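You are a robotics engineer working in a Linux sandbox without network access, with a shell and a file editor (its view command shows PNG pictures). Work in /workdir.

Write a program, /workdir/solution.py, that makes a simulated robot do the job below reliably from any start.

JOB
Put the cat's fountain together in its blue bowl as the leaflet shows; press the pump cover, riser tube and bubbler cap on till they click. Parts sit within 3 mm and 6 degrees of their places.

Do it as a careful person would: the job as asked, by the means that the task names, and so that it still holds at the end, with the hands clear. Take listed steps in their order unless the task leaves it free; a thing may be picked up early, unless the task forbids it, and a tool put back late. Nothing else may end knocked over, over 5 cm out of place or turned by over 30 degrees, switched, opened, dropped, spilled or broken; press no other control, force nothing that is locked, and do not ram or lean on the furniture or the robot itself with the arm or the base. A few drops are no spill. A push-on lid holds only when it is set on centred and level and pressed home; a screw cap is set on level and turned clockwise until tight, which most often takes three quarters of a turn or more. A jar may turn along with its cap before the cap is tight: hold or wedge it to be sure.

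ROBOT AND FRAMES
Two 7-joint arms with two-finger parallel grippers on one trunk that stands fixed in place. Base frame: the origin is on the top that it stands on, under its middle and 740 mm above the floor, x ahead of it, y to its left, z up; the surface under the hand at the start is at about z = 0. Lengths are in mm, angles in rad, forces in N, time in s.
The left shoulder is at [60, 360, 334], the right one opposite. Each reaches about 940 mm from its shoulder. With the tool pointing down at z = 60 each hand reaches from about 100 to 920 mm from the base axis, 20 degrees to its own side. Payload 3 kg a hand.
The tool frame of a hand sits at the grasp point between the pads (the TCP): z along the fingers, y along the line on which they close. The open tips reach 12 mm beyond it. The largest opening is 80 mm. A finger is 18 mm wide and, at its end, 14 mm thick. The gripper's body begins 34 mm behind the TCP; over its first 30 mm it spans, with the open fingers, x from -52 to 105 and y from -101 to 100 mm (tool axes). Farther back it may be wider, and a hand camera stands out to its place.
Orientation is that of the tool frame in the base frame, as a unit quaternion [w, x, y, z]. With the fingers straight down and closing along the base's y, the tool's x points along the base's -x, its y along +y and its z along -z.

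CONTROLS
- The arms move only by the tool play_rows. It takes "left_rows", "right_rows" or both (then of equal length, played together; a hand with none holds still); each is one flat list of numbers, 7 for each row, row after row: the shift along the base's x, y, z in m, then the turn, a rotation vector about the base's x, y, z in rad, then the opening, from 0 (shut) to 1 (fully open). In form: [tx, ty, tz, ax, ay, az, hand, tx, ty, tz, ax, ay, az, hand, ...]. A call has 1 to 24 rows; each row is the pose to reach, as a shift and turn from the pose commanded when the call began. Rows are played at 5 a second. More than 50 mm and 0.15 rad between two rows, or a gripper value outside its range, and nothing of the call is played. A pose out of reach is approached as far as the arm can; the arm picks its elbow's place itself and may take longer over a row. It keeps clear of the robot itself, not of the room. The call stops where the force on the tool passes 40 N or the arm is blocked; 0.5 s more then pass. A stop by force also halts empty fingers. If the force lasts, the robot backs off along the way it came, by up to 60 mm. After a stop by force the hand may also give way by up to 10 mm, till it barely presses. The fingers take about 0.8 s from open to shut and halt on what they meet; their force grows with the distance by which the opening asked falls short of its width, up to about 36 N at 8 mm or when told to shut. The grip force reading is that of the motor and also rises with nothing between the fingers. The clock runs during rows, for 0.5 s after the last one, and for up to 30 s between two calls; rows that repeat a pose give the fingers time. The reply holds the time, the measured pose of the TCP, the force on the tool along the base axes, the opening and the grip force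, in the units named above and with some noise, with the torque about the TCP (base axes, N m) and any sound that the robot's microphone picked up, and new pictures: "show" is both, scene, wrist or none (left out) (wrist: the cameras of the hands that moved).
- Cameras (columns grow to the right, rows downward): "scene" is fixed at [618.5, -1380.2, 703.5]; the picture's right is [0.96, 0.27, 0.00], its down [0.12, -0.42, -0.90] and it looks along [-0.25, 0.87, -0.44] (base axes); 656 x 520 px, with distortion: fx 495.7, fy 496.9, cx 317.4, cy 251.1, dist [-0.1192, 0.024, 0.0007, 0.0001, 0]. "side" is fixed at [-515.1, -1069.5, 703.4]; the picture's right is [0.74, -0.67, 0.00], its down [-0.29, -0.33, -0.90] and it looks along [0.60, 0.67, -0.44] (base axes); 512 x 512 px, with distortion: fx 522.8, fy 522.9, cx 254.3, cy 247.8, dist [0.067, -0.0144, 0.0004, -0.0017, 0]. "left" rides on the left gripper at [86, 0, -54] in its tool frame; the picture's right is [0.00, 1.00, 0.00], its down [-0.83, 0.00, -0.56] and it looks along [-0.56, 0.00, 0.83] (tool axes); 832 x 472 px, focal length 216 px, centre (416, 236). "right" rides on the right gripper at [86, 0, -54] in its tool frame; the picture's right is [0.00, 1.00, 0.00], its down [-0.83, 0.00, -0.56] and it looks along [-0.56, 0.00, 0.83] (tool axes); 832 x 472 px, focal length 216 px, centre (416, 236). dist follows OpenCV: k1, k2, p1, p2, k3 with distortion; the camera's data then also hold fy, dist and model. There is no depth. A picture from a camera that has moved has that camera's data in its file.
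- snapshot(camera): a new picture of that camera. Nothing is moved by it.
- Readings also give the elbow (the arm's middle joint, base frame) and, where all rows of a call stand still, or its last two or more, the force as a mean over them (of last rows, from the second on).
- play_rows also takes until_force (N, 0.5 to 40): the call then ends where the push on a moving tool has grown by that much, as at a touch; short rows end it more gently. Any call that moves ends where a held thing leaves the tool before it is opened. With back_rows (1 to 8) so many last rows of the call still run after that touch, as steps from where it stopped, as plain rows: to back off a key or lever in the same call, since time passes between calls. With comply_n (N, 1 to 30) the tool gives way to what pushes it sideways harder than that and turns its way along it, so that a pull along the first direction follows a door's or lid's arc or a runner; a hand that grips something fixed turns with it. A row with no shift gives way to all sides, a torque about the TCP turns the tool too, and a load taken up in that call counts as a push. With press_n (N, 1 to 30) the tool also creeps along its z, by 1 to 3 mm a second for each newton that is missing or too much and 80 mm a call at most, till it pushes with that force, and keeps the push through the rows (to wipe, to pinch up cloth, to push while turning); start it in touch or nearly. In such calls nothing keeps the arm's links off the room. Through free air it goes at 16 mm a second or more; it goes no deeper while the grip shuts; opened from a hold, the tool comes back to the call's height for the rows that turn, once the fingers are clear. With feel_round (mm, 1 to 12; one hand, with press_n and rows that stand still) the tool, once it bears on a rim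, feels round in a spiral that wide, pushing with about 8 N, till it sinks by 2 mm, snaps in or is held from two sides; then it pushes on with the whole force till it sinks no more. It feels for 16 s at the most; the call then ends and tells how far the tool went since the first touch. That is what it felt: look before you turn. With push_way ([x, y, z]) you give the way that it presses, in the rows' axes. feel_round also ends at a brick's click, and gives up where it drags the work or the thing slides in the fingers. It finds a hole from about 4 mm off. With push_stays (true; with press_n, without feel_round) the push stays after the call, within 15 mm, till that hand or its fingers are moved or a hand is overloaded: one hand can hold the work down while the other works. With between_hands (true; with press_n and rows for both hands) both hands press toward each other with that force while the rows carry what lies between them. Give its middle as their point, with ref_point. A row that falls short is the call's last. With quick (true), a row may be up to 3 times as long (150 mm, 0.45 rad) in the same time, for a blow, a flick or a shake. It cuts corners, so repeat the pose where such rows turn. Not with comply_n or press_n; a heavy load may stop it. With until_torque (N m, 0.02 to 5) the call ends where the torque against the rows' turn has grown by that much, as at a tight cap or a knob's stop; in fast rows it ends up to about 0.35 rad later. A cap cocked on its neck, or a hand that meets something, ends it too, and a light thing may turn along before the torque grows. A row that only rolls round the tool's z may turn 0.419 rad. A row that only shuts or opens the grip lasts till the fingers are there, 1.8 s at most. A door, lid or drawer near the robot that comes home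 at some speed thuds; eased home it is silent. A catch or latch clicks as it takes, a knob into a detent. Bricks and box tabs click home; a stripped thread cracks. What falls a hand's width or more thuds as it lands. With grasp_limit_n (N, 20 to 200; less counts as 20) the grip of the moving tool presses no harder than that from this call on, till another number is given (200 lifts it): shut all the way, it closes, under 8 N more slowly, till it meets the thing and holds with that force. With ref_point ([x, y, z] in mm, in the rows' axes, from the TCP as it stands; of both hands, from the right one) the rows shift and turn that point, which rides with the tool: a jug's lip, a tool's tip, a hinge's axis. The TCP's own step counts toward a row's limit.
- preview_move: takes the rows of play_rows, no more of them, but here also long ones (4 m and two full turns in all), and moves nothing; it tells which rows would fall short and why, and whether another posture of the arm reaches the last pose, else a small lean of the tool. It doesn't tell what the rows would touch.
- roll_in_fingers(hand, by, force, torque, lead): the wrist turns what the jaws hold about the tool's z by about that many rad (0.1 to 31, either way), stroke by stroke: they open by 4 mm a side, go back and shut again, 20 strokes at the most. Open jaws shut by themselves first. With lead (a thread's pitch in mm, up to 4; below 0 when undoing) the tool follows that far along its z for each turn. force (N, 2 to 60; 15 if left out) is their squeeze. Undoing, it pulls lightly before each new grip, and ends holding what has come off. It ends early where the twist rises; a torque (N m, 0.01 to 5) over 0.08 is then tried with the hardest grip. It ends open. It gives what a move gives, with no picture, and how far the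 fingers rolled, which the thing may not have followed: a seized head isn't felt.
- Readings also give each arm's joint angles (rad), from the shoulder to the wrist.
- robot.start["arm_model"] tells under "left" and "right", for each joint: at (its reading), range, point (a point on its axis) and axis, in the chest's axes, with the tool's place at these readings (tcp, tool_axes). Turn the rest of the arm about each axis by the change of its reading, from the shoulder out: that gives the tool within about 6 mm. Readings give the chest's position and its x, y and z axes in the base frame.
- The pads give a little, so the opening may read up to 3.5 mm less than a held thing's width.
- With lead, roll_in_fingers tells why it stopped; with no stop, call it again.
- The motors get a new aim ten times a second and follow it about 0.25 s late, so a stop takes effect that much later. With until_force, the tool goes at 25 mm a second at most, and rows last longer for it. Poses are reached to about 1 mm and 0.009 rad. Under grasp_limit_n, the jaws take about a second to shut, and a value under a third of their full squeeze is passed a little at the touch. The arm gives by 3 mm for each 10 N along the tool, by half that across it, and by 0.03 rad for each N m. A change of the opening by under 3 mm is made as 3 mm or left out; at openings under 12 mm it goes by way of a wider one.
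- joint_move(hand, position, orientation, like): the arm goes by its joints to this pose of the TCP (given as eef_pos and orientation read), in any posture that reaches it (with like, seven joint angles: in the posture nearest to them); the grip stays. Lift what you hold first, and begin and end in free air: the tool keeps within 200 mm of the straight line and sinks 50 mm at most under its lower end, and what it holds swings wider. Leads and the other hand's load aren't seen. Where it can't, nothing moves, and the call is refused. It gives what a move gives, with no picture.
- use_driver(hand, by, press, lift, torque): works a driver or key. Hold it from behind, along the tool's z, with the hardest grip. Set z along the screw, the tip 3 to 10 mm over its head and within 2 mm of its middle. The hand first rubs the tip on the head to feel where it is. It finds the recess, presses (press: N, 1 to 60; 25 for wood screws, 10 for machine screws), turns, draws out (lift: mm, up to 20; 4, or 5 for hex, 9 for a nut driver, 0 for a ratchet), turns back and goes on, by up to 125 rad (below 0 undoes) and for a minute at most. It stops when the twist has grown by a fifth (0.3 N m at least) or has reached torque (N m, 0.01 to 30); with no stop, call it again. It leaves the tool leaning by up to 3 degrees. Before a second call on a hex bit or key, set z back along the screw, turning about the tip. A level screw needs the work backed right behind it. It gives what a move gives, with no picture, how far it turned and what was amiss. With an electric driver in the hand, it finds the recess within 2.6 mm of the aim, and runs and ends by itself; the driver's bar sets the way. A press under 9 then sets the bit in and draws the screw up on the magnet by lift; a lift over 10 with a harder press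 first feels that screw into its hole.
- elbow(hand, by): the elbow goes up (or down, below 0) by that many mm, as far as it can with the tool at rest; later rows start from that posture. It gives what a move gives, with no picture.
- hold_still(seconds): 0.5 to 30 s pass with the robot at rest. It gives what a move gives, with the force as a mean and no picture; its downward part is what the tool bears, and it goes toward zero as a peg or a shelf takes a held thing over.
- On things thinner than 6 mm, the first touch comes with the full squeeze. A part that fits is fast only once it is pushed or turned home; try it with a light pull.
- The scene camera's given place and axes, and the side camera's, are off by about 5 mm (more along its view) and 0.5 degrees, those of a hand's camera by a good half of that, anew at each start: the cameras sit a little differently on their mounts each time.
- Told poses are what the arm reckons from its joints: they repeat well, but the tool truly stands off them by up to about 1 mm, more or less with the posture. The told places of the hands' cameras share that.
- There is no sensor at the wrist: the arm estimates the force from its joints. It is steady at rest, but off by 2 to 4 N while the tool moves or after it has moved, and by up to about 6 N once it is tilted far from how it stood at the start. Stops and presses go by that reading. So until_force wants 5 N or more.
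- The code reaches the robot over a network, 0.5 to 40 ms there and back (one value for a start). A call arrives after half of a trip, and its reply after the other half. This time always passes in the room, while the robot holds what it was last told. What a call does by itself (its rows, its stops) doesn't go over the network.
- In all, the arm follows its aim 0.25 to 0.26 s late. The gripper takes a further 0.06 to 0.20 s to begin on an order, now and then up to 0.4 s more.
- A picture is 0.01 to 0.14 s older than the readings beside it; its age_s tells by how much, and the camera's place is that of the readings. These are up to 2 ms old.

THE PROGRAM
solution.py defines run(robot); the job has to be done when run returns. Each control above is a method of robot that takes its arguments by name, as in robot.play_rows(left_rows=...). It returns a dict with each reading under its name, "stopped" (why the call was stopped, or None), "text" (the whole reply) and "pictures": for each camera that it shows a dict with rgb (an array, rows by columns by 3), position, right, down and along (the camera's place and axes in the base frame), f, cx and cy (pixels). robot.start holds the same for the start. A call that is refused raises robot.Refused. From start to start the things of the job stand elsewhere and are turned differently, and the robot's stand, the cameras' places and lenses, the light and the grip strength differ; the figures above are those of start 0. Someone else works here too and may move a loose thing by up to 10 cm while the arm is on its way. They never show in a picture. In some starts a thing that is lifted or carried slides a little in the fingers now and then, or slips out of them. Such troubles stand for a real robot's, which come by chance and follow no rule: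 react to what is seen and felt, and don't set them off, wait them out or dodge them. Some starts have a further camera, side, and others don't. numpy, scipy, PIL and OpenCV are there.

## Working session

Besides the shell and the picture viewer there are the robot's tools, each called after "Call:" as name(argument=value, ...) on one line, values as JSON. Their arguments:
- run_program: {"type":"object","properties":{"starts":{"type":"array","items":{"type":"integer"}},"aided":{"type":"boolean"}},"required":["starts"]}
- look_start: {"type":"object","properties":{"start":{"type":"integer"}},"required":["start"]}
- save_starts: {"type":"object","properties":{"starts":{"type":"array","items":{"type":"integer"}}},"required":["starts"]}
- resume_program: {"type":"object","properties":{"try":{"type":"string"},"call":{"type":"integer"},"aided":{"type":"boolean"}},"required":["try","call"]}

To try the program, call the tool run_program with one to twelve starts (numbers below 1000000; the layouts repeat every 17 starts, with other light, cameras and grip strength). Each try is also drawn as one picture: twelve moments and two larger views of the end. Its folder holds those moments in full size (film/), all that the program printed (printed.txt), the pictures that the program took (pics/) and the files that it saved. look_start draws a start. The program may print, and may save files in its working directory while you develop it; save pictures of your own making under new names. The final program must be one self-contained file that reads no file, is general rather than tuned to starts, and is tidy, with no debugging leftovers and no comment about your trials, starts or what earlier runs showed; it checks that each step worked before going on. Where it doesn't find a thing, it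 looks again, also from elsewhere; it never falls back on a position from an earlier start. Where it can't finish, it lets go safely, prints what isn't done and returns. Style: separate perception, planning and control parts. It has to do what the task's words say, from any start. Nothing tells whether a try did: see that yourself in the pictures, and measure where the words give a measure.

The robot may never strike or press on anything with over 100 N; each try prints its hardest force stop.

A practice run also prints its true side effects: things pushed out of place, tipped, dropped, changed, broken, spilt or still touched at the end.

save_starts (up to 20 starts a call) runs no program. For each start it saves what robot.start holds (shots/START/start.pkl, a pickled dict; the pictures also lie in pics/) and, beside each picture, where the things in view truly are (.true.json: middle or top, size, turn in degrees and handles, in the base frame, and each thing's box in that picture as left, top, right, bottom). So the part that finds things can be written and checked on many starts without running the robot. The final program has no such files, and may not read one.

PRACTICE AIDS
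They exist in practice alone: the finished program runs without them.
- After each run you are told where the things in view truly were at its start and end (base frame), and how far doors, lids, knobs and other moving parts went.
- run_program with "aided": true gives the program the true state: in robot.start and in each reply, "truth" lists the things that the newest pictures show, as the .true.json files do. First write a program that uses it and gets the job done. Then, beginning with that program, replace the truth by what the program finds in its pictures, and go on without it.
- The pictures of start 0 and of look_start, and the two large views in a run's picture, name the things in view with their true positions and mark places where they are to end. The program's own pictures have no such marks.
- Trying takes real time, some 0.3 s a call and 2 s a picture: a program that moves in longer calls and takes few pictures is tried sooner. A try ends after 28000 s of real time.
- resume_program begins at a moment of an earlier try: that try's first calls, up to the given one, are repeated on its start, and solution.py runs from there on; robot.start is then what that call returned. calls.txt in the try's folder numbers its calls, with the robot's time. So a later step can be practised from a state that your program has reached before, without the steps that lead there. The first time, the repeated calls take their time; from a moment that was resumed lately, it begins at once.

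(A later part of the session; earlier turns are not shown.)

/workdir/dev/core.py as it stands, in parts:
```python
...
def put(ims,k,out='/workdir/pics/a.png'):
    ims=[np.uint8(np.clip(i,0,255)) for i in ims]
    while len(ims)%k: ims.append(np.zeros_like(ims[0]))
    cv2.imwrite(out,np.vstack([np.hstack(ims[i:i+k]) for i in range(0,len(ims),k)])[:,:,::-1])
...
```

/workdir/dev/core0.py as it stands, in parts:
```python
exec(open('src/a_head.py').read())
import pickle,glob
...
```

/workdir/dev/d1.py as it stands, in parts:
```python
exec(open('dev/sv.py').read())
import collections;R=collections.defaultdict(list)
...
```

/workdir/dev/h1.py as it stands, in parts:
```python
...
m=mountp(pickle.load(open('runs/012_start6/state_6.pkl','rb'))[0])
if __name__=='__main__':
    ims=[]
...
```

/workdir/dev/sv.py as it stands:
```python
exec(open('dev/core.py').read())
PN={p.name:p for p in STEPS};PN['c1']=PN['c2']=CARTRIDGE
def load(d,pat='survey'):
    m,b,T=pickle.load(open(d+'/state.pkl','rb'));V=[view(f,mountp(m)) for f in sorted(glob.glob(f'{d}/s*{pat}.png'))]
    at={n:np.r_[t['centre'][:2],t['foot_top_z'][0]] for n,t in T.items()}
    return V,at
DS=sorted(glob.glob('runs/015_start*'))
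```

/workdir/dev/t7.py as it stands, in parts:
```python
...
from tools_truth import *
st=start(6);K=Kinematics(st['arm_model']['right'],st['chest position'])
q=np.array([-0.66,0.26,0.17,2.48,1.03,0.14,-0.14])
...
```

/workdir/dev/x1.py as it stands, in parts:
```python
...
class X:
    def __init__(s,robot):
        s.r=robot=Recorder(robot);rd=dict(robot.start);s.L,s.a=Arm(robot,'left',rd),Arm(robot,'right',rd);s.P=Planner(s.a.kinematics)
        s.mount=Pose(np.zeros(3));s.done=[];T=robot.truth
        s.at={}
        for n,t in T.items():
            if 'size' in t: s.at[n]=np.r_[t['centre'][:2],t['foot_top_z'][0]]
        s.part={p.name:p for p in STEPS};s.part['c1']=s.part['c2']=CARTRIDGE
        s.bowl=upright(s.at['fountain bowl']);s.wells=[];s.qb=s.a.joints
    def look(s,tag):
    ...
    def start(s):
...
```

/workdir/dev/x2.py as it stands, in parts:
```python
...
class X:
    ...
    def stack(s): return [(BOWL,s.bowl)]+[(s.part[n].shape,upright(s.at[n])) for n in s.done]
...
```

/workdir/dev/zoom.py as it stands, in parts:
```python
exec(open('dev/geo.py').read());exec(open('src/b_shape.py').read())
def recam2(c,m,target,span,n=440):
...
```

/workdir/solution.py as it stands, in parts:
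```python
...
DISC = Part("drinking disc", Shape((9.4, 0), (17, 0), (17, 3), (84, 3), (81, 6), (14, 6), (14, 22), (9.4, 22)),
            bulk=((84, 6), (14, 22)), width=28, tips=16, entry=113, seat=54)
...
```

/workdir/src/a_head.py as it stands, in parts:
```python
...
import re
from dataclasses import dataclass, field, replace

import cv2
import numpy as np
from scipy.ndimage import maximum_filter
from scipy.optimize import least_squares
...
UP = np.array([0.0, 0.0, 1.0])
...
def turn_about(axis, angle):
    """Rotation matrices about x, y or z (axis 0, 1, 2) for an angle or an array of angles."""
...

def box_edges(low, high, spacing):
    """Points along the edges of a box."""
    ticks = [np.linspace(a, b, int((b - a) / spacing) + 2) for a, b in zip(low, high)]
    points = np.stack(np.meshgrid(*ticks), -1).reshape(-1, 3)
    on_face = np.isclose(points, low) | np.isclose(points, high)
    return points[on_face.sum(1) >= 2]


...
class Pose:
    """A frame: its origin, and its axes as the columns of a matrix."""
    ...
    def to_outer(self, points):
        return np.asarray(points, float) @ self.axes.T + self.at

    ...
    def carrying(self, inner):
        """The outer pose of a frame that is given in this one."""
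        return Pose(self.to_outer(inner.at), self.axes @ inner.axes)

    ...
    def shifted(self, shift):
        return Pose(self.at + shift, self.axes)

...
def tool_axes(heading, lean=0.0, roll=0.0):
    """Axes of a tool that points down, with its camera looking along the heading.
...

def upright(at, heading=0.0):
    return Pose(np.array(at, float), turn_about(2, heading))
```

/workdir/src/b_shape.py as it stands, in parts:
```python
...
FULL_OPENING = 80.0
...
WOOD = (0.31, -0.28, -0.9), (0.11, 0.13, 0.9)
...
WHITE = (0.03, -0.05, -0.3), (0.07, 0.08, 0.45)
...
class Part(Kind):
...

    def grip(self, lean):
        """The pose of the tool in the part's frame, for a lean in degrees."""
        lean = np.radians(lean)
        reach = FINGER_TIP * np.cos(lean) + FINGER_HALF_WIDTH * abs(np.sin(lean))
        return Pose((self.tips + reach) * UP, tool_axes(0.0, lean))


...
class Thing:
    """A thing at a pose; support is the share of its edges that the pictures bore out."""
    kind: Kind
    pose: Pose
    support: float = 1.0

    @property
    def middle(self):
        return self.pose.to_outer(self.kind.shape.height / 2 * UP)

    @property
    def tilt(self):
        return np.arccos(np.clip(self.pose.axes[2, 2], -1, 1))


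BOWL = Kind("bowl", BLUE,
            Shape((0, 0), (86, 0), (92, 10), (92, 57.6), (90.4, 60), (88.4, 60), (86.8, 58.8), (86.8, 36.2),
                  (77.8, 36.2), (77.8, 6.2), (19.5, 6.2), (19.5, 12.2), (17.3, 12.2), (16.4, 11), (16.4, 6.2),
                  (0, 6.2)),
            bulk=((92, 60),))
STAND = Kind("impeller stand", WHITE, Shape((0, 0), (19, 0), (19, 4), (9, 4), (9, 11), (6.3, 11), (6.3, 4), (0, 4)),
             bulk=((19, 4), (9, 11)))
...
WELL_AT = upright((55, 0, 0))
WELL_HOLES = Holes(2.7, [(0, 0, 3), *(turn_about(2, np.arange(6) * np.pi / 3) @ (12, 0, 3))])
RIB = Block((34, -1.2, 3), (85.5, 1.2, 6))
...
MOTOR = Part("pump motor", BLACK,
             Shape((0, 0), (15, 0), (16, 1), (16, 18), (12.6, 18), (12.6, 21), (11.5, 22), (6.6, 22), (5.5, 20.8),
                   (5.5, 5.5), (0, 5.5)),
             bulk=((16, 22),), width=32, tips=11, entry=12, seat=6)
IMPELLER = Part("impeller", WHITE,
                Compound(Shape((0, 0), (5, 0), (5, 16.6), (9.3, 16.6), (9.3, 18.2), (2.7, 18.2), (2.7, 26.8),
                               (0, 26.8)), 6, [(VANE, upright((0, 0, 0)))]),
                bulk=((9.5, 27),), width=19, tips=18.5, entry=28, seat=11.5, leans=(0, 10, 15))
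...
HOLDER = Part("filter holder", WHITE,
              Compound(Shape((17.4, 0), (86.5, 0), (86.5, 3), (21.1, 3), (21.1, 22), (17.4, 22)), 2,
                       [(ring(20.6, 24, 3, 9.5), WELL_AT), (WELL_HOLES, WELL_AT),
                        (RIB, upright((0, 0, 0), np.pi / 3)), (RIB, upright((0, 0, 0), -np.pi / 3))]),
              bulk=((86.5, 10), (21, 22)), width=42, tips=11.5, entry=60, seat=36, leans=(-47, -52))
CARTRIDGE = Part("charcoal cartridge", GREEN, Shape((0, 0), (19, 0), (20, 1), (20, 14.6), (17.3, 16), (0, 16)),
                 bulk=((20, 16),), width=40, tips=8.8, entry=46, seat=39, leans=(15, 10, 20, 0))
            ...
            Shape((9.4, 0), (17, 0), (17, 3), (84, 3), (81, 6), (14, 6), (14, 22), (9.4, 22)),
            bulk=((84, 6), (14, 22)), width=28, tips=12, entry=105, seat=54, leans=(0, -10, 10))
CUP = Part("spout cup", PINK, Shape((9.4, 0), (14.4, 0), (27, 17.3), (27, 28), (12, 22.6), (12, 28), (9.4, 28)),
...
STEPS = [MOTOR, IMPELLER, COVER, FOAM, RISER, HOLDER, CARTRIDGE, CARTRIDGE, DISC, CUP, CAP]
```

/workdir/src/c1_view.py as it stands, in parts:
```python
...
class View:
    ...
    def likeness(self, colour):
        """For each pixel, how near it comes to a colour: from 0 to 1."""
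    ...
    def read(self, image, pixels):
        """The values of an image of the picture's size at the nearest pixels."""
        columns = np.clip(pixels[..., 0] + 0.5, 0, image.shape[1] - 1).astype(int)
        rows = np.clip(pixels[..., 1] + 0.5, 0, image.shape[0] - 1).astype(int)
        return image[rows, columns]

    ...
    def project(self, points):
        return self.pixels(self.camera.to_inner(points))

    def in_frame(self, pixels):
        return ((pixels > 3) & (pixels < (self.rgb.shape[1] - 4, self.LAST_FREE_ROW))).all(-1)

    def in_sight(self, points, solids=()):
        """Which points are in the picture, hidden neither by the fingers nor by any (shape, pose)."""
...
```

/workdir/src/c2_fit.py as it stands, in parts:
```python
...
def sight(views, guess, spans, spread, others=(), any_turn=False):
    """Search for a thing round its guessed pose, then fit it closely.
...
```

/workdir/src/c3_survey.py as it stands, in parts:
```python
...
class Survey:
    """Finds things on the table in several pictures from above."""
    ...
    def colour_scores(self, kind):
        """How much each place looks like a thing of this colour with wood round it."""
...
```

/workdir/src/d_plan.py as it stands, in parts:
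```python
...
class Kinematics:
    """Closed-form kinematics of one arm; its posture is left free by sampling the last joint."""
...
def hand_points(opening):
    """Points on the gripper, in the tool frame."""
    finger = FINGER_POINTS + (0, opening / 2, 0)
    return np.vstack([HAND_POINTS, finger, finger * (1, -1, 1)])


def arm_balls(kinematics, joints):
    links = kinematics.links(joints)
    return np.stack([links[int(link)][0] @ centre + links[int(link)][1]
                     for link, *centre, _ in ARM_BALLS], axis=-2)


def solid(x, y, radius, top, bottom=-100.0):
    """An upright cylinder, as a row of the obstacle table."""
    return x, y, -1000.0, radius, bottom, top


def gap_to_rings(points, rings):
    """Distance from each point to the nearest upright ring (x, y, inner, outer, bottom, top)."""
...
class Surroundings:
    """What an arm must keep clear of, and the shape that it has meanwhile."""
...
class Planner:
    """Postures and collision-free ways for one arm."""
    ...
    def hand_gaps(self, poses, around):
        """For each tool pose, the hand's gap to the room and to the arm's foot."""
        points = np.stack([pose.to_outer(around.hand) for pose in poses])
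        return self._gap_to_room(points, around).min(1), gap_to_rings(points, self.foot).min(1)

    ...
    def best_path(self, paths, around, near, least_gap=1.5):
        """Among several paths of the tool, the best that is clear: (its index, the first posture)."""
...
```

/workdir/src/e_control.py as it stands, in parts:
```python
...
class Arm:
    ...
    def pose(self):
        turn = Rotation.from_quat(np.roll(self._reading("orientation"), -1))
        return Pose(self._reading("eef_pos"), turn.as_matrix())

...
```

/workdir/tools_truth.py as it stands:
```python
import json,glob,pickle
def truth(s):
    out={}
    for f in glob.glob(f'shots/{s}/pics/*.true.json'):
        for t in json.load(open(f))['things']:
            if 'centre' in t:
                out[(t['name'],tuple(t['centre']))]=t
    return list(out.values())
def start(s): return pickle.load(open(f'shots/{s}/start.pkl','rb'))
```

```bash
cd /workdir && cat > dev/d3.py <<'E'
exec(open('dev/sv.py').read())
ims=[]
for d in (DS[0],DS[3],DS[4]):
    V,at=load(d);S=Survey(V,np.array([60,-360,0]));P=S.places;F=P.reshape(-1,3)
    vis=[v.in_sight(F).reshape(P.shape[:2]) for v in V]
    w=np.max([v.read(x,v.project(P))*s for v,x,s in zip(V,S.wood,vis)],0);n=np.sum(vis,0)
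    p=np.sum([v.read(v.likeness(WHITE),v.project(P))*s for v,s in zip(V,vis)],0)/np.maximum(n,1)
    ims.append(cv2.resize(np.dstack([w,p,n==0])*255,None,fx=2.5,fy=2.5,interpolation=0))
    ims.append(cv2.resize(np.dstack([S.colour_scores(DISC)]*3)*255,None,fx=2.5,fy=2.5,interpolation=0))
print(P[0,0],P[-1,-1])
put(ims,2)
E
python3 dev/d3.py
```

```text
[ -61.52 -941.7     0.  ] [558.48 178.3    0.  ]Traceback (most recent call last):
  File "/workdir/dev/d3.py", line 11, in <module>
    put(ims,2)
    ~~~^^^^^^^
  File "<string>", line 22, in put
    return _nx.concatenate(arrs, 0, dtype=dtype, casting=casting)
           ~~~~~~~~~~~~~~~^^^^^^^^^^^^^^^^^^^^^^^^^^^^^^^^^^^^^^^
ValueError: all the input array dimensions except for the concatenation axis must match exactly, but along dimension 1, the array at index 0 has size 1120 and the array at index 2 has size 1124
```

View /workdir/pics/a.png

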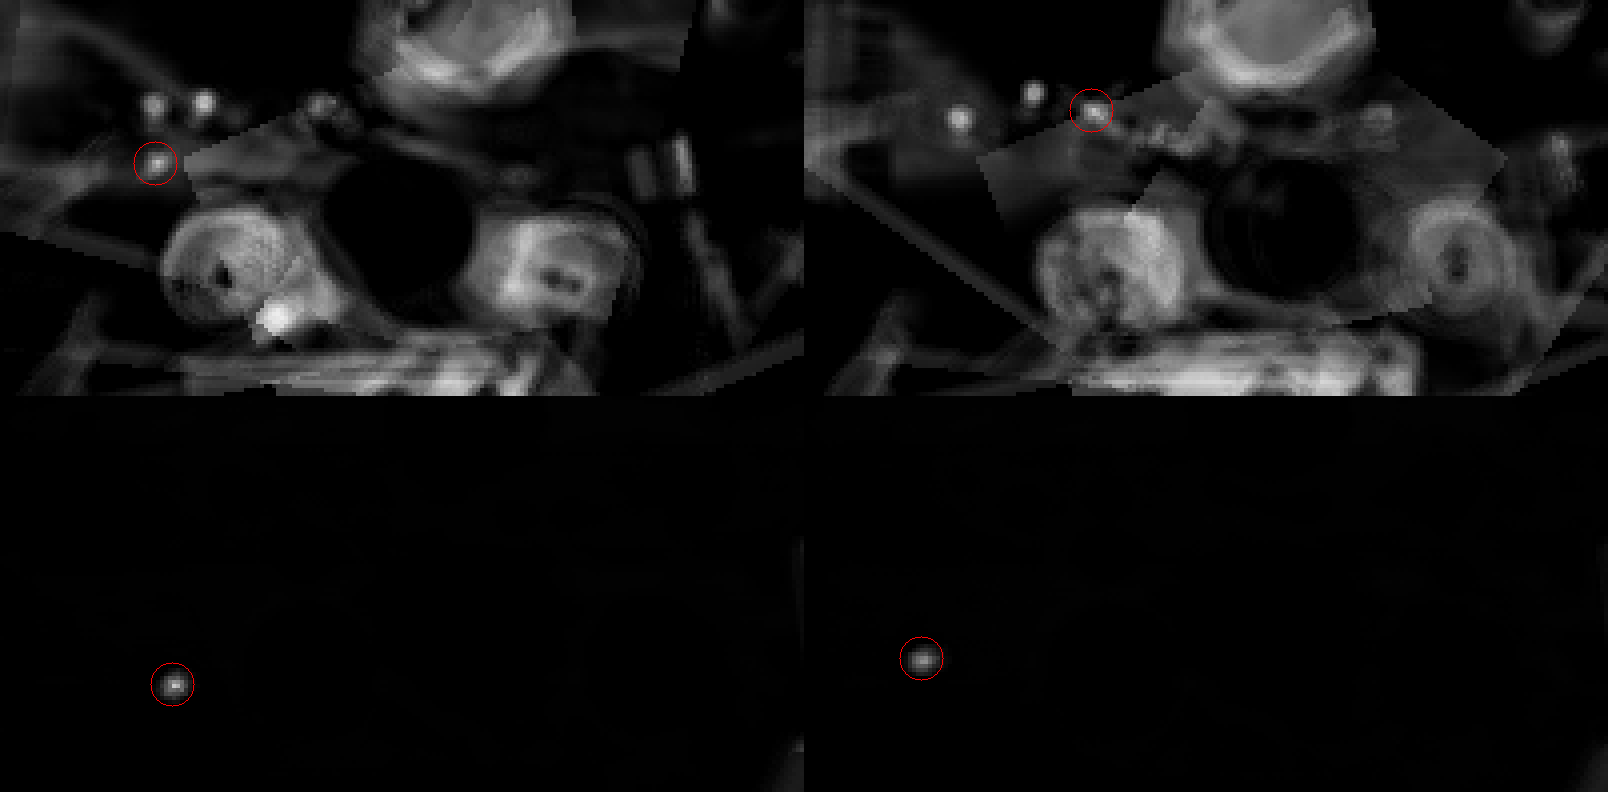

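```bash
cd /workdir && sed -i 's/,None,fx=2.5,fy=2.5,interpolation=0/,(560,310),interpolation=0/' dev/d3.py && python3 dev/d3.py
```

```text
[ -61.52 -941.7     0.  ] [558.48 178.3    0.  ]
```

View /workdir/pics/a.png

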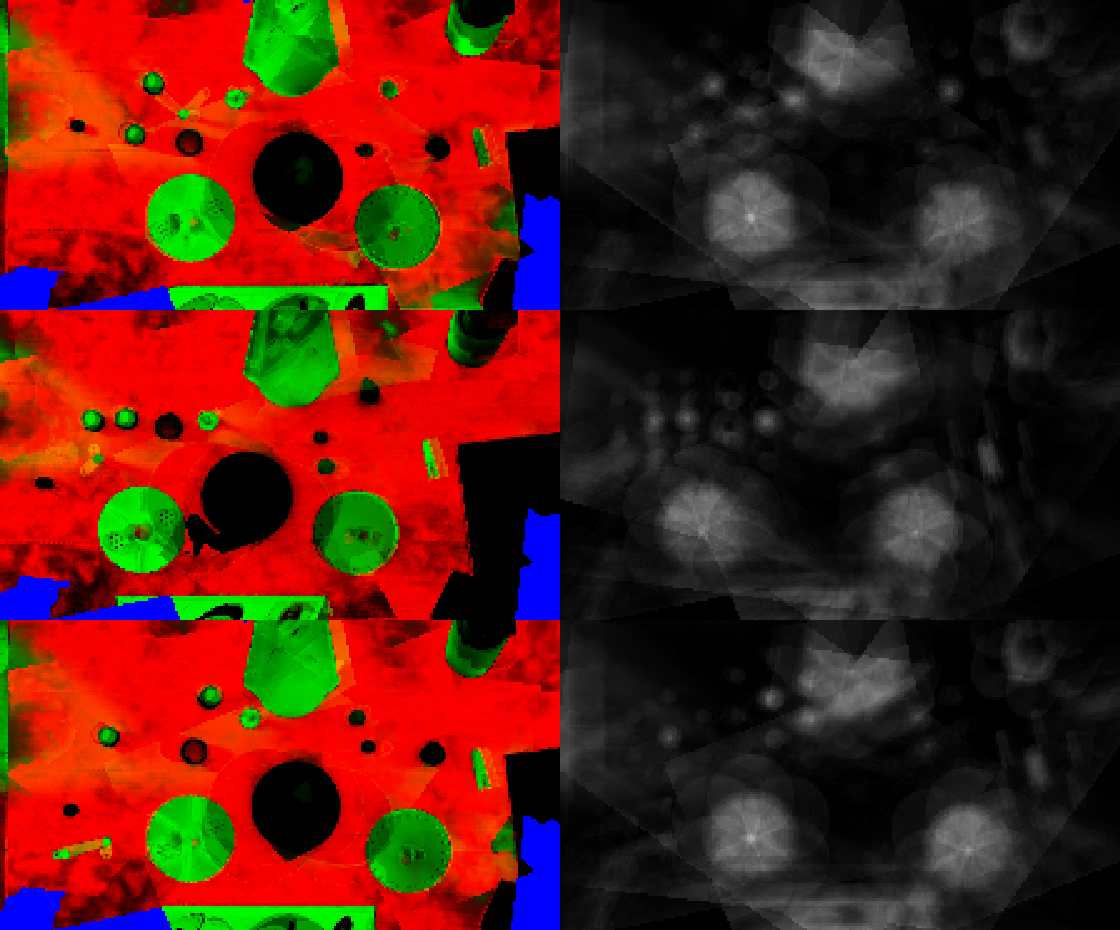

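```bash
cd /workdir && cat > src/c3_survey.py <<'E'


def agreed(fits):
    """Of the fits to single pictures, the best pair that tells the same place, as one thing."""
    def backing(fit):
        return max((other.support for other in fits
                    if other is not fit and np.linalg.norm(other.middle - fit.middle) < 5), default=0.0)

    best = max(fits, key=lambda fit: fit.support + 0.9 * backing(fit))
    return replace(best, support=(best.support + backing(best)) / 2)


class Survey:
    """Finds things on the table in several pictures from above."""
    STEP = 5.0
    FOUND = 0.5
    SURE = 0.7

    def __init__(self, views, foot):
        self.views = views
        eyes = np.array([view.camera.at[:2] for view in views])
        ticks = [np.arange(low, high, self.STEP) for low, high in zip(eyes.min(0) - 240, eyes.max(0) + 260)]
        self.places = np.stack(np.meshgrid(*ticks, [0.0], indexing="ij"), -1)[:, :, 0]
        self.wood = [view.likeness(WOOD) for view in views]
        self.bare = self._map(self.wood) > 0.3
        paper = ~self.bare & (self._map([view.likeness(WHITE) for view in views]) > 0.3)
        paper &= self.places[..., 0] > foot[0] + 200
        long_edge = minimum_filter(paper, (1, int(230 / self.STEP)), mode="constant")
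        self.leaflet_x = self.places[long_edge, 0].min(initial=ticks[0][-1]) - self.STEP
        self.room = np.minimum(apart(self.places, foot) - 65, self.leaflet_x - self.places[..., 0])

    def _map(self, images):
        """For each place on the table, the highest value in the pictures that show it."""
        places = self.places.reshape(-1, 3)
        values = [view.read(image, view.project(places)) * view.in_sight(places)
                  for view, image in zip(self.views, images)]
        return np.max(values, axis=0).reshape(self.places.shape[:2])

    def is_bare(self, place, radius, but):
        """Whether the table was seen bare round a place, apart from where the given things stood."""
        near = apart(self.places, place) < radius
        for thing in but:
            near &= apart(self.places, thing.middle) > thing.kind.shape.radius + 12
        return not near.any() or self.bare[near].mean() > 0.9

    def _colour_scores(self, kind):
        """How much each place looks like a thing of this colour with wood round it."""
        inside = np.vstack([circle(radius - 2.5, share * top, 6) for radius, top in kind.bulk for share in (0.2, 0.8)])
        outside = circle(kind.shape.radius + 14, 0)
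        scores = []
        for view, wood in zip(self.views, self.wood):
            within, around = (view.read(image, view.project(self.places[..., None, :] + points)).mean(-1)
                              for image, points in ((view.likeness(kind.colour), inside), (wood, outside)))
            scores.append(within * (0.25 + around) * view.in_frame(view.project(self.places)))
        return gaussian_filter(np.sort(scores, axis=0)[-3:].mean(axis=0), kind.shape.radius / 4 / self.STEP)

    def _nearest_views(self, place, known):
        """The three nearest views, those with a free line of sight first."""
        solids = [(other.kind.shape.body, other.pose) for other in known]
        return sorted(self.views, key=lambda view: np.linalg.norm(view.camera.at - place)
                      - 400 * view.in_sight(place + circle(15, 8), solids).mean())[:3]

    def _candidates(self, kind, known, wanted):
        """Upright things of a kind that the pictures bear out, each with its merit."""
        radius = kind.shape.radius
        scores = self._colour_scores(kind) * (self.room > radius - 5)
        for other in known:
            scores *= apart(self.places, other.middle) > other.kind.shape.radius + radius - 12
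        peaks = (scores == maximum_filter(scores, int(3 + radius / 4))) & (scores > 0.2 * scores.max())
        found = []
        for score, place in sorted(zip(scores[peaks], self.places[peaks]), key=lambda peak: -peak[0])[:14]:
            span = 9 + radius / 5
            thing = agreed([sight([view], Thing(kind, upright(place)), (span, span, 0), (2, 2, 0, 0, 0), known, True)
                            for view in self._nearest_views(place, known)])
            if thing.support > self.FOUND:
                found.append((thing.support + 0.5 * min(score, 0.5), thing))
            if sum(other.support > self.SURE for _, other in found) >= wanted:
                break
        return found

    def find(self, kinds, known):
        """As many as can be found of the listed kinds of thing, the large ones first."""
        found, missing = [], list(kinds)
        for least, most in ((90, np.inf), (50, 90), (0, 50)):
            group = [kind for kind in dict.fromkeys(kinds) if least < kind.shape.radius <= most]
            offers = [offer for kind in group for offer in self._candidates(kind, known + found, kinds.count(kind))]
            for _, thing in sorted(offers, key=lambda offer: -offer[0]):
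                if thing.kind in missing and not any(thing.overlaps(other) for other in found):
                    found.append(thing)
                    missing.remove(thing.kind)
        return found
E
python3 - <<'E'
s=open('src/a_head.py').read()
s=s.replace("import maximum_filter","import gaussian_filter, maximum_filter, minimum_filter")
s=s.replace('''def box_edges(''','''def apart(points, place):
    """Level distance."""
    return np.linalg.norm((points - place)[..., :2], axis=-1)


def circle(radius, height, count=8):
    return turn_about(2, np.linspace(0, 2 * np.pi, count, endpoint=False)) @ (radius, 0, height)


def box_edges(''')
open('src/a_head.py','w').write(s)
s=open('src/b_shape.py').read()
s=s.replace('''        return np.arccos(np.clip(self.pose.axes[2, 2], -1, 1))
''','''        return np.arccos(np.clip(self.pose.axes[2, 2], -1, 1))

    def overlaps(self, other):
        return apart(self.middle, other.middle) < self.kind.shape.radius + other.kind.shape.radius - 6
''').replace("[(0, 0, 3), *(turn_about(2, np.arange(6) * np.pi / 3) @ (12, 0, 3))]","[(0, 0, 3), *circle(12, 3, 6)]")
open('src/b_shape.py','w').write(s)
E
cat > dev/d1.py <<'E'
exec(open('dev/sv.py').read())
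for d in (sys.argv[1:] or DS):
    V,at=load(d);t=time.time();S=Survey(V,np.array([60,-360,0]))
    tr=lambda k:[a for n,a in at.items() if n==k.name or (k is BOWL and 'bowl' in n) or (k is CARTRIDGE and n in('c1','c2'))]
    F=S.find([BOWL]+[STAND if p is IMPELLER else p for p in STEPS],[])
    print(d[-3:],round(time.time()-t,1),len(F),'leaflet',round(S.leaflet_x),'err',max(min(apart(f.pose.at,a) for a in tr(f.kind)) for f in F).round(1),'min sup',min((round(f.support,2),f.kind.name) for f in F))
E
python3 dev/d1.py
```

```text
102 5.3 12 leaflet 511 err 1.8 min sup (0.68, 'bowl')
104 5.2 12 leaflet 505 err 1.5 min sup (0.65, 'bowl')
106 5.6 12 leaflet 507 err 5.2 min sup (0.57, 'bowl')
110 5.4 12 leaflet 507 err 2.4 min sup (0.66, 'bowl')
111 5.1 12 leaflet 508 err 1.8 min sup (0.66, 'bowl')
113 5.1 12 leaflet 514 err 2.8 min sup (0.64, 'bowl')
114 4.8 12 leaflet 508 err 1.0 min sup (0.68, 'bowl')
118 5.2 12 leaflet 511 err 1.6 min sup (0.59, 'bowl')
```

```bash
cd /workdir
cat > src/d2_handling.py <<'E'


def rings_of(thing):
    """Upright rings and cylinders that cover a thing."""
    kind, (x, y, z) = thing.kind, thing.pose.at
    if kind is BOWL:
        return [(x, y, 86.8, 92, -100, 60), (x, y, 77.8, 92, -100, 36), solid(x, y, 80, 6), solid(x, y, 19.5, 12)]
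    if thing.tilt < 0.2:
        return [solid(x, y, radius, z + top) for radius, top in kind.bulk]
    radius, length = kind.shape.radius, kind.shape.height
    stations = thing.pose.to_outer(np.linspace(0, length, int(length / radius) + 2)[:, None] * UP)
    return [solid(x, y, radius, z + radius * np.sin(thing.tilt)) for x, y, z in stations]


@dataclass
class Table:
    """What stands where."""
    bowl: Thing
    stand: Thing
    leaflet_x: float
    loose: list = field(default_factory=list)
    fitted: list = field(default_factory=list)

    def things(self, without=None):
        return [thing for thing in (self.bowl, self.stand, *self.fitted, *self.loose) if thing is not without]

    def installed(self, kind):
        return next(thing for thing in self.fitted if thing.kind is kind)

    def move_bowl(self, bowl):
        """Note a new place of the bowl; what is fitted in it goes along."""
        shift = (bowl.pose.at - self.bowl.pose.at) * (1, 1, 0)
        self.bowl, *self.fitted = (replace(thing, pose=thing.pose.shifted(shift)) for thing in [self.bowl, *self.fitted])

    def seat_of(self, part):
        """Where a part belongs; the holder's wells go to the left and right, as in the leaflet."""
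        if part is not CARTRIDGE:
            return upright(self.bowl.pose.at + part.seat * UP, np.pi / 2)
        holder = self.installed(HOLDER).pose
        wells = [holder.to_outer(side * WELL_AT.at) * (1, 1, 0) + part.seat * UP for side in (1, -1)]
        return upright(next(well for well in wells if all(
            apart(well, thing.middle) > 20 for thing in self.fitted if thing.kind is CARTRIDGE)))


@dataclass
class Station:
    """Where a part is taken or set down: its frame, and the posture at a height above that."""
    frame: Pose
    rise: float
    joints: np.ndarray


@dataclass
class Transfer:
    """One grip on a part, from one station to another."""
    grip: Pose
    take: Station
    put: Station


class Handling:
    """Chooses grips and stations."""
    TURNS = np.radians(np.arange(0, 360, 15))
    STAND_LEEWAY = 44.0

    def __init__(self, planner, table, other_arm):
        self.planner, self.table, self.other_arm = planner, table, other_arm
        self.stand_home = table.stand.pose.at

    def around(self, opening, without=None, held=None):
        """The surroundings of the open hand, or of the hand with a thing that is given in the tool frame."""
        hand = hand_points(opening)
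        if held:
            skin = np.vstack([circle(radius, z, 16) for radius, top in held.kind.bulk for z in (0, top)])
            hand = np.vstack([hand, held.pose.to_outer(skin)])
        rings = [ring for thing in self.table.things(without) for ring in rings_of(thing)]
        return Surroundings(rings, self.table.leaflet_x, self.other_arm, hand)

    def _station(self, frames, grip, rise, around, near):
        heights = np.linspace(rise, 0, int(rise / 25) + 2)
        paths = [[frame.shifted(z * UP).carrying(grip) for z in heights] for frame in frames]
        best = self.planner.best_path(paths, around, near)
        return best and Station(frames[best[0]], rise, best[1])

    def _take(self, thing, pose, turns, grip, near):
        frames = [pose.carrying(upright((0, 0, 0), turn)) for turn in turns]
        part = thing.kind
        return self._station(frames, grip, part.rise, self.around(part.opening, thing), near)

    def _put(self, thing, seat, turns, grip, near):
        part = thing.kind
        passed = [other.pose.at[2] + other.kind.shape.height for other in self.table.fitted
                  if apart(other.middle, seat.at) < 20]
        rise = max(BOWL.shape.height, part.entry, *passed) + 7 - part.seat
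        frames = [seat.carrying(upright((0, 0, 0), turn)) for turn in turns]
        return self._station(frames, grip, rise, self.around(part.width + 8, thing), near)

    def fitting(self, thing, near):
        """A transfer of an upright part to its seat, or None."""
        part, seat = thing.kind, self.table.seat_of(thing.kind)
        inward = self.table.bowl.pose.at - seat.at
        for grip in map(part.grip, part.leans):
            turns = list(np.arctan2(inward[1], inward[0]) + np.radians([0, 10, -10, 20, -20])
                         if part is CARTRIDGE else self.TURNS)
            while put := self._put(thing, seat, turns, grip, near):
                turn = yaw_of(put.frame) - yaw_of(seat)
                if take := self._take(thing, thing.pose, [turn, turn + np.pi] if part is HOLDER else self.TURNS,
                                      grip, put.joints):
                    return Transfer(grip, take, put)
                turns = [other for other in turns if part is HOLDER and np.cos(other - turn) < 0.999]
        return None

    def _free(self, thing, places, margin):
        """Whether a part, with its stand if it has one, has room at all of these places."""
        carried = [thing, self.table.stand] if thing.kind is IMPELLER else [thing]
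        rings = [ring for other in self.table.things() if other not in carried for ring in rings_of(other)]
        radius = max(other.kind.shape.radius for other in carried)
        return gap_to_rings(places * (1, 1, 0) + 3 * UP, rings + self.planner.foot[1:]).min() > radius + margin

    def _handy_spots(self, thing, reaches, near, is_bare):
        """Free spots, the nearest first, from which a part can be taken with its own grip."""
        part = thing.kind
        for reach in reaches:
            for spot in thing.middle * (1, 1, 0) + circle(reach, thing.pose.at[2] * (thing.tilt < 0.2), 16):
                beside = [upright(spot + shift) for shift in circle(4, 0, 3)]
                if self._free(thing, spot[None], 5) and is_bare(spot, part.shape.radius + 10) and any(
                        all(self._take(thing, pose, self.TURNS, grip, near) for pose in beside)
                        for grip in map(part.grip, part.leans)):
                    yield spot

    def drawing_out(self, thing, near, is_bare):
        """A short, low transfer of a part that stands too close to something to take it as it must be held."""
        part = thing.kind
        spots = (spot for spot in self._handy_spots(thing, (12, 22, 32, 42, 55, 70, 90, 120), near, is_bare)
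                 if self._free(thing, np.linspace(thing.pose.at, spot, 9)[1:], 1.5))
        if part is IMPELLER:
            spots = (spot for spot in spots if apart(spot, self.stand_home) < self.STAND_LEEWAY)
        around = self.around(part.opening, thing)
        for spot in islice(spots, 12):
            way = np.linspace(thing.pose.at, spot, 3)
            way = [way[0] + part.rise * UP, *way, spot + part.rise * UP]
            for grip in map(part.grip, (10, 20, 27, 33, 38, 43, -50, -56)):
                best = self.planner.best_path([[upright(at, turn).carrying(grip) for at in way] for turn in self.TURNS],
                                              around, near)
                if best:
                    take, put = (upright(at, self.TURNS[best[0]]) for at in (thing.pose.at, spot))
                    return Transfer(grip, Station(take, part.rise, best[1]), Station(put, part.rise, best[1]))
        return None
E
python3 - <<'E'
s=open('src/a_head.py').read()
s=s.replace("from dataclasses import dataclass, field, replace\n","from dataclasses import dataclass, field, replace\nfrom itertools import islice\n")
s=s.replace('''def upright(''','''def yaw_of(pose):
    """The heading of an upright frame."""
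    return np.arctan2(pose.axes[1, 0], pose.axes[0, 0])


def upright(''')
open('src/a_head.py','w').write(s)
s=open('src/b_shape.py').read()
s=s.replace('''    def grip(self, lean):''','''    @property
    def opening(self):
        return min(self.width + 16, FULL_OPENING)

    @property
    def rise(self):
        """How far above its grip the fingers are well clear of it."""
        return max(22.0, self.shape.height - self.tips + 12)

    def grip(self, lean):''')
open('src/b_shape.py','w').write(s)
E
cat > dev/p1.py <<'E'
exec(open('dev/core.py').read())
from tools_truth import *
PN={p.name:p for p in STEPS}
def world(s):
    st=start(s);K=Kinematics(st['arm_model']['right'],st['chest position']);KL=Kinematics(st['arm_model']['left'],st['chest position'])
    T=[t for t in truth(s) if 'size' in t];U=[]
    for t in T:
        if not any(u['name']==t['name'] and np.linalg.norm(np.subtract(u['centre'],t['centre']))<9 for u in U): U.append(t)
    at=lambda t:np.r_[t['centre'][:2],t['foot_top_z'][0]];g=lambda n:[t for t in U if t['name']==n][0]
    tb=Table(Thing(BOWL,upright(at(g('fountain bowl')))),Thing(STAND,upright(at(g('impeller'))*[1,1,0])),505,[Thing(PN[t['name']],upright(at(t),np.radians(-65))) for t in U if t['name'] in PN])
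    P=Planner(K);return tb,P,Handling(P,tb,arm_balls(KL,np.array([0,0,0,2,0,1,0.]))),K
def lean_of(g): return np.degrees(np.arctan2(g.axes[0,2],-g.axes[2,2]))
if __name__=='__main__':
  for s in map(int,sys.argv[1:]):
    tb,P,H,K=world(s);near=np.array([0,0,0,2.8,2.7,-.3,0]);out=[];t0=time.time()
    for p in STEPS:
        th=[t for t in tb.loose if t.kind is p]
        if not th: out.append(p.name+' ABSENT');tb.fitted.append(Thing(p,tb.seat_of(p)));continue
        th=th[0];tr=H.fitting(th,near);n=p.name.split()[-1][:4]
        if not tr:
            d=H.drawing_out(th,near,lambda *a:True)
            if not d: out.append(n+' R%d NO-DRAW'%apart(th.pose.at,np.array([65.5,-353.8,0])))
            else:
                out.append(n+' draw l%d d%d'%(round(lean_of(d.grip)),apart(d.put.frame.at,th.pose.at)));tb.loose.remove(th);th=Thing(p,d.put.frame);tb.loose.append(th)
                if p is IMPELLER: tb.stand=Thing(STAND,upright(th.pose.at*[1,1,0]))
                tr=H.fitting(th,near)
                if not tr: out.append('NOFIT')
        if tr:
            near=tr.put.joints
            if round(lean_of(tr.grip))!=p.leans[0]: out.append(n+' l%d'%round(lean_of(tr.grip)))
        seat=tb.seat_of(p);tb.loose.remove(th);tb.fitted.append(Thing(p,seat))
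    print(s,round(time.time()-t0),out,flush=True)
E
(python3 dev/p1.py 0 1 2 3 4 5 6 7 8 & python3 dev/p1.py 9 10 11 12 13 14 15 16; wait) | sort -n
```

```text
0 4 ['impe l15', 'disc draw l10 d12', 'NOFIT']
1 6 ['moto R110 NO-DRAW', 'impe draw l27 d12', 'impe l10', 'disc draw l10 d12', 'NOFIT']
2 4 ['moto draw l20 d12', 'impe l15', 'disc draw l10 d12', 'NOFIT']
3 9 ['moto R115 NO-DRAW', 'impe draw l27 d22', 'impe l10', 'disc draw l10 d12', 'NOFIT']
4 9 ['impe R107 NO-DRAW', 'disc draw l10 d12', 'NOFIT']
5 7 ['moto R133 NO-DRAW', 'disc draw l10 d12', 'NOFIT']
6 3 ['disc draw l10 d12', 'NOFIT']
7 5 ['moto draw l10 d11', 'impe draw l20 d12', 'impe l10', 'disc draw l10 d12', 'NOFIT']
8 4 ['moto draw l20 d22', 'disc draw l10 d12', 'NOFIT']
9 10 ['impe R111 NO-DRAW', 'cove draw l10 d11', 'disc draw l10 d12', 'NOFIT']
10 5 ['moto draw l33 d32', 'disc draw l10 d12', 'NOFIT']
11 5 ['moto draw l27 d32', 'disc draw l10 d12', 'NOFIT']
12 7 ['moto R127 NO-DRAW', 'pump cover ABSENT', 'disc draw l10 d12', 'NOFIT']
13 4 ['moto draw l27 d22', 'disc draw l10 d12', 'NOFIT']
14 12 ['moto R124 NO-DRAW', 'impe R105 NO-DRAW', 'disc draw l10 d12', 'NOFIT']
15 5 ['impe draw l20 d12', 'impe l10', 'disc draw l10 d12', 'NOFIT']
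16 10 ['moto R110 NO-DRAW', 'impe R105 NO-DRAW', 'disc draw l10 d12', 'NOFIT']
```

```bash
cd /workdir && sed -i 's/width=28, tips=12, entry=105, seat=54, leans=(0, -10, 10))/width=28, tips=8, entry=105, seat=54, leans=(-47, -52))/' src/b_shape.py && cat > dev/p2.py <<'E'
exec(open('dev/p1.py').read().split("if __name__")[0])
def mk(lean,off,tips):
    l=np.radians(lean);return Pose(np.array([-off*np.sign(lean),0,tips+11*np.cos(l)+9*abs(np.sin(l))]),tool_axes(0,l))
TURN=np.radians(np.arange(0,360,5))
for s,p in [(1,MOTOR),(3,MOTOR),(5,MOTOR),(12,MOTOR),(14,MOTOR),(16,MOTOR),(4,IMPELLER),(9,IMPELLER),(14,IMPELLER),(16,IMPELLER)]:
    tb,P,H,K=world(s);th=[t for t in tb.loose if t.kind is p][0]
    if p is IMPELLER: tb.loose=[t for t in tb.loose if t.kind is not MOTOR]
    ar=H.around(p.width+12,th);print(s,p.name,th.pose.at,'bowl',tb.bowl.pose.at[:2],apart(th.pose.at,tb.bowl.pose.at).round())
    for off in (0,4,7):
      R=[]
      for tips in ((6,11,14) if p is MOTOR else (12,15,18.5)):
        for lean in (0.01,10,15,20,25,30,35,40,45,-40,-45,-50,-55,-60):
            g=mk(lean,off,tips);poses=[upright(th.pose.at,t).carrying(g) for t in TURN];room,foot=P.hand_gaps(poses,ar);m=np.minimum(room-1,foot);k=m.argmax()
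            ok=m[k]>0 and P.best_path([[poses[k].shifted(25*UP),poses[k]]],ar,np.zeros(7),1) is not None
            R.append((round(float(m[k]),1),tips,round(lean),int(np.degrees(TURN[k])),'ok' if ok else '-'))
      print('   off',off,sorted(R)[::-1][:4])
E
python3 dev/p2.py
```

```text
1 pump motor [ 173. -330.    0.] bowl [ 310. -350.] 138.0
   off 0 [(-3.0, 14, 40, 220, '-'), (-3.0, 11, 40, 220, '-'), (-3.3, 14, 35, 190, '-'), (-3.3, 11, 35, 190, '-')]
   off 4 [(-0.2, 14, 35, 185, '-'), (-0.2, 11, 35, 185, '-'), (-2.6, 14, 40, 220, '-'), (-2.6, 11, 40, 220, '-')]
   off 7 [(0.9, 14, 35, 180, 'ok'), (0.8, 11, 35, 180, 'ok'), (-2.9, 14, 30, 195, '-'), (-2.9, 11, 30, 195, '-')]
3 pump motor [ 142. -267.    0.] bowl [ 283. -348.] 163.0
   off 0 [(0.1, 11, -60, 85, '-'), (-0.5, 14, 40, 225, '-'), (-1.1, 14, 35, 245, '-'), (-1.1, 11, 40, 225, '-')]
   off 4 [(2.1, 14, -55, 80, '-'), (1.0, 11, -55, 85, '-'), (0.3, 14, 40, 225, 'ok'), (-0.2, 14, 35, 225, '-')]
   off 7 [(1.2, 14, -55, 80, '-'), (1.0, 11, -55, 80, '-'), (0.8, 14, 40, 225, 'ok'), (0.4, 14, 35, 225, 'ok')]
5 pump motor [ 180. -285.    0.] bowl [ 310. -350.] 145.0
   off 0 [(5.9, 14, 30, 170, 'ok'), (5.9, 11, 30, 170, 'ok'), (5.1, 14, 35, 170, 'ok'), (5.0, 6, 30, 170, 'ok')]
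   off 4 [(7.9, 14, 30, 170, 'ok'), (7.9, 11, 30, 170, 'ok'), (6.4, 14, 25, 170, 'ok'), (6.4, 11, 25, 170, 'ok')]
   off 7 [(6.9, 14, 25, 170, 'ok'), (6.9, 11, 25, 170, 'ok'), (5.9, 14, 20, 170, 'ok'), (5.9, 11, 20, 170, 'ok')]
12 pump motor [ 179. -295.    0.] bowl [ 312. -346.] 142.0
   off 0 [(5.1, 14, 35, 170, '-'), (3.8, 14, 30, 180, 'ok'), (3.8, 11, 30, 180, 'ok'), (3.5, 6, 30, 175, 'ok')]
   off 4 [(6.7, 14, 30, 170, 'ok'), (6.7, 11, 30, 170, 'ok'), (5.0, 6, 30, 170, 'ok'), (4.5, 14, 35, 170, 'ok')]
   off 7 [(6.8, 14, 30, 165, 'ok'), (6.8, 11, 30, 165, 'ok'), (5.0, 6, 30, 165, 'ok'), (4.6, 14, 25, 175, 'ok')]
14 pump motor [ 154. -266.    0.] bowl [ 310. -350.] 177.0
   off 0 [(4.8, 11, -55, 80, '-'), (3.3, 14, -55, 80, '-'), (3.2, 14, 35, 260, '-'), (3.0, 6, 35, 265, '-')]
   off 4 [(6.5, 11, -55, 80, 'ok'), (5.9, 14, 35, 260, 'ok'), (5.5, 11, 35, 265, '-'), (4.0, 6, -50, 90, '-')]
   off 7 [(8.0, 14, 35, 260, 'ok'), (7.7, 11, 35, 265, 'ok'), (6.7, 11, -55, 80, 'ok'), (5.9, 14, 30, 260, 'ok')]
16 pump motor [ 167. -311.    0.] bowl [ 310. -350.] 148.0
   off 0 [(-1.9, 14, 40, 225, '-'), (-1.9, 11, 40, 225, '-'), (-3.5, 11, -60, 59, '-'), (-4.1, 14, 35, 210, '-')]
   off 4 [(-0.7, 14, 40, 235, '-'), (-1.1, 11, 40, 235, '-'), (-2.9, 14, 35, 185, '-'), (-2.9, 11, 35, 185, '-')]
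   off 7 [(0.1, 14, 35, 185, '-'), (0.1, 11, 35, 185, '-'), (-0.7, 14, 40, 235, '-'), (-1.1, 11, 40, 235, '-')]
4 impeller [ 143. -429.    4.] bowl [ 310. -350.] 185.0
   off 0 [(0.5, 15, 40, 135, '-'), (0.5, 12, 40, 135, '-'), (-1.5, 18.5, 40, 135, '-'), (-1.6, 18.5, -60, 315, '-')]
   off 4 [(0.7, 18.5, 40, 135, 'ok'), (0.6, 15, 40, 135, 'ok'), (0.4, 18.5, 45, 135, 'ok'), (0.4, 12, 40, 135, 'ok')]
   off 7 [(0.4, 12, -60, 290, '-'), (0.3, 18.5, 35, 135, '-'), (0.3, 15, 35, 135, '-'), (0.2, 12, 35, 135, '-')]
9 impeller [ 134. -442.    4.] bowl [ 310. -350.] 199.0
   off 0 [(1.5, 18.5, -60, 305, 'ok'), (1.5, 15, -60, 305, 'ok'), (1.5, 12, -60, 305, 'ok'), (-0.9, 18.5, -55, 305, '-')]
   off 4 [(4.1, 18.5, -60, 300, 'ok'), (2.3, 18.5, -55, 305, 'ok'), (2.2, 15, -55, 305, 'ok'), (2.0, 12, -55, 300, 'ok')]
   off 7 [(5.4, 18.5, -60, 300, 'ok'), (5.0, 18.5, -55, 300, 'ok'), (5.0, 15, -55, 300, 'ok'), (5.0, 12, -55, 300, 'ok')]
14 impeller [ 152. -415.    4.] bowl [ 310. -350.] 171.0
   off 0 [(-1.9, 15, 40, 150, '-'), (-2.0, 12, 40, 150, '-'), (-2.1, 18.5, 40, 150, '-'), (-2.2, 15, 45, 130, '-')]
   off 4 [(-0.6, 18.5, 45, 145, '-'), (-0.9, 18.5, -60, 330, '-'), (-1.2, 18.5, 40, 140, '-'), (-1.2, 15, 40, 140, '-')]
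   off 7 [(0.5, 18.5, 45, 140, 'ok'), (0.4, 18.5, 40, 145, 'ok'), (0.4, 15, 40, 145, 'ok'), (0.4, 12, 40, 145, 'ok')]
16 impeller [ 152. -414.    4.] bowl [ 310. -350.] 170.0
   off 0 [(-2.2, 15, 45, 140, '-'), (-2.4, 18.5, 40, 150, '-'), (-2.4, 15, 40, 150, '-'), (-2.4, 12, 40, 150, '-')]
   off 4 [(-0.3, 18.5, 45, 145, '-'), (-0.8, 15, 40, 140, '-'), (-0.8, 12, 40, 140, '-'), (-1.0, 18.5, 40, 145, '-')]
   off 7 [(0.8, 18.5, 45, 140, 'ok'), (0.5, 18.5, 40, 140, 'ok'), (0.5, 15, 40, 125, '-'), (0.5, 12, 40, 125, '-')]
```

```bash
cd /workdir && cat > dev/p2.py <<'E'
exec(open('dev/p1.py').read().split("if __name__")[0])
def mk(lean,off,tips,side=0,roll=0):
    l=np.radians(lean);return Pose(np.array([-off*np.sign(lean),side,tips+11*np.cos(l)+9*abs(np.sin(l))]),tool_axes(0,l,np.radians(roll)))
TURN=np.radians(np.arange(0,360,4))
for s,p in [(1,MOTOR),(3,MOTOR),(14,MOTOR),(16,MOTOR),(4,IMPELLER),(14,IMPELLER),(16,IMPELLER)][int(sys.argv[1])::2]:
    tb,P,H,K=world(s);th=[t for t in tb.loose if t.kind is p][0]
    if p is IMPELLER: tb.loose=[t for t in tb.loose if t.kind is not MOTOR]
    out=[f'{s} {p.name} {th.pose.at}']
    for label,sides,rolls,only in (('grip',(0,),(0,),0),('drag',(-20,20),(0,),0),('roll',(0,),(-8,8),0),('onlybowl',(0,),(0,),1)):
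      R=[]
      for side in sides:
       ar=H.around(80 if side else p.width+10,th)
       if only: ar.rings=rings_of(tb.bowl)
       ar.rings=[r for r in ar.rings if np.hypot(r[0]-th.pose.at[0],r[1]-th.pose.at[1])<r[3]+170]
       for roll in rolls:
        for off in (4,8):
         for tips in ((8,13) if p is MOTOR else (13,18.5)):
          for lean in (25,29,33,37,41,45,-48,-54,-60):
            g=mk(lean,off,tips,side,roll);poses=[upright(th.pose.at,t).carrying(g) for t in TURN];room,foot=P.hand_gaps(poses,ar);m=np.where(foot>.3,room,-99);k=m.argmax()
            if m[k]>0 and P.best_path([[poses[k]]],ar,np.zeros(7),0) or m[k]>0 and foot[k]<1: R.append((round(float(m[k]),1),round(float(foot[k]),1),'off',off,'tips',tips,'lean',lean,'h',int(np.degrees(TURN[k])),side,roll))
      out.append('   %s %s'%(label,' | '.join(' '.join(map(str,r)) for r in sorted(R)[::-1][:2])))
    print('\n'.join(out),flush=True)
E
python3 dev/p2.py 0 & python3 dev/p2.py 1; wait
```

```text
3 pump motor [ 142. -267.    0.]
   grip 3.3 0.6 off 4 tips 13 lean -54 h 80 0 0 | 2.7 1.5 off 8 tips 13 lean -54 h 88 0 0
   drag 6.7 5.0 off 8 tips 8 lean -48 h 88 -20 0 | 6.7 1.3 off 8 tips 13 lean -48 h 88 -20 0
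   roll 9.8 0.9 off 8 tips 13 lean -48 h 92 0 -8 | 4.8 0.9 off 8 tips 8 lean -48 h 92 0 -8
   onlybowl 10.9 3.7 off 8 tips 13 lean -54 h 84 0 0 | 9.2 0.4 off 8 tips 13 lean 33 h 268 0 0
1 pump motor [ 173. -330.    0.]
   grip 1.4 1.9 off 4 tips 13 lean 37 h 184 0 0
   drag 7.0 1.2 off 4 tips 13 lean 33 h 172 -20 0 | 4.4 0.6 off 8 tips 13 lean 29 h 172 -20 0
   roll 2.8 0.5 off 8 tips 13 lean 33 h 168 0 -8 | 1.9 0.9 off 8 tips 8 lean 33 h 172 0 -8
   onlybowl 1.4 1.9 off 4 tips 13 lean 37 h 184 0 0
16 pump motor [ 167. -311.    0.]
   grip 1.4 0.4 off 8 tips 13 lean 37 h 172 0 0 | 0.1 0.8 off 4 tips 13 lean 41 h 232 0 0
   drag 13.0 2.6 off 8 tips 13 lean 29 h 172 -20 0 | 8.8 0.5 off 8 tips 13 lean 33 h 168 -20 0
   roll 4.0 0.6 off 8 tips 13 lean 33 h 180 0 -8 | 1.9 0.6 off 8 tips 8 lean 33 h 180 0 -8
   onlybowl 1.4 0.4 off 8 tips 13 lean 37 h 172 0 0 | 0.1 0.8 off 4 tips 13 lean 41 h 232 0 0
14 pump motor [ 154. -266.    0.]
   grip 13.0 5.9 off 8 tips 13 lean 33 h 268 0 0 | 13.0 3.6 off 8 tips 13 lean -48 h 84 0 0
   drag 13.0 2.8 off 8 tips 13 lean 33 h 256 -20 0 | 12.7 5.3 off 4 tips 13 lean 25 h 188 -20 0
   roll 9.8 5.0 off 8 tips 13 lean -48 h 88 0 -8 | 9.8 2.3 off 4 tips 13 lean -48 h 92 0 -8
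   onlybowl 13.0 5.9 off 8 tips 13 lean 33 h 268 0 0 | 13.0 3.6 off 8 tips 13 lean -48 h 84 0 0
14 impeller [ 152. -415.    4.]
   grip 1.9 3.1 off 8 tips 18.5 lean 45 h 140 0 0 | 1.5 3.3 off 8 tips 18.5 lean 41 h 140 0 0
   drag 1.6 5.6 off 8 tips 18.5 lean 41 h 144 20 0 | 1.4 7.0 off 8 tips 18.5 lean 45 h 140 20 0
   roll 1.8 3.1 off 8 tips 18.5 lean 37 h 148 0 8 | 1.4 0.4 off 8 tips 13 lean -60 h 312 0 -8
   onlybowl 1.9 3.1 off 8 tips 18.5 lean 45 h 140 0 0 | 1.5 3.3 off 8 tips 18.5 lean 41 h 140 0 0
4 impeller [ 143. -429.    4.]
   grip 1.9 5.3 off 8 tips 18.5 lean 45 h 132 0 0 | 1.8 5.5 off 8 tips 18.5 lean 41 h 132 0 0
   drag 9.8 2.1 off 4 tips 18.5 lean -60 h 300 -20 0 | 9.1 10.0 off 8 tips 18.5 lean -60 h 304 -20 0
   roll 6.6 0.4 off 8 tips 18.5 lean 33 h 140 0 8 | 6.1 0.5 off 8 tips 13 lean -60 h 296 0 -8
   onlybowl 4.1 1.0 off 8 tips 13 lean 41 h 108 0 0 | 1.9 5.3 off 8 tips 18.5 lean 45 h 132 0 0
16 impeller [ 152. -414.    4.]
   grip 1.8 2.6 off 8 tips 18.5 lean 41 h 140 0 0 | 1.5 2.5 off 8 tips 18.5 lean 45 h 140 0 0
   drag 1.8 6.7 off 8 tips 18.5 lean 45 h 140 20 0 | 1.5 6.8 off 8 tips 18.5 lean 41 h 140 20 0
   roll 1.9 2.6 off 8 tips 18.5 lean 37 h 148 0 8 | 1.4 5.1 off 8 tips 13 lean 41 h 148 0 8
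   onlybowl 1.9 1.9 off 8 tips 13 lean 41 h 124 0 0 | 1.8 2.6 off 8 tips 18.5 lean 41 h 140 0 0
```

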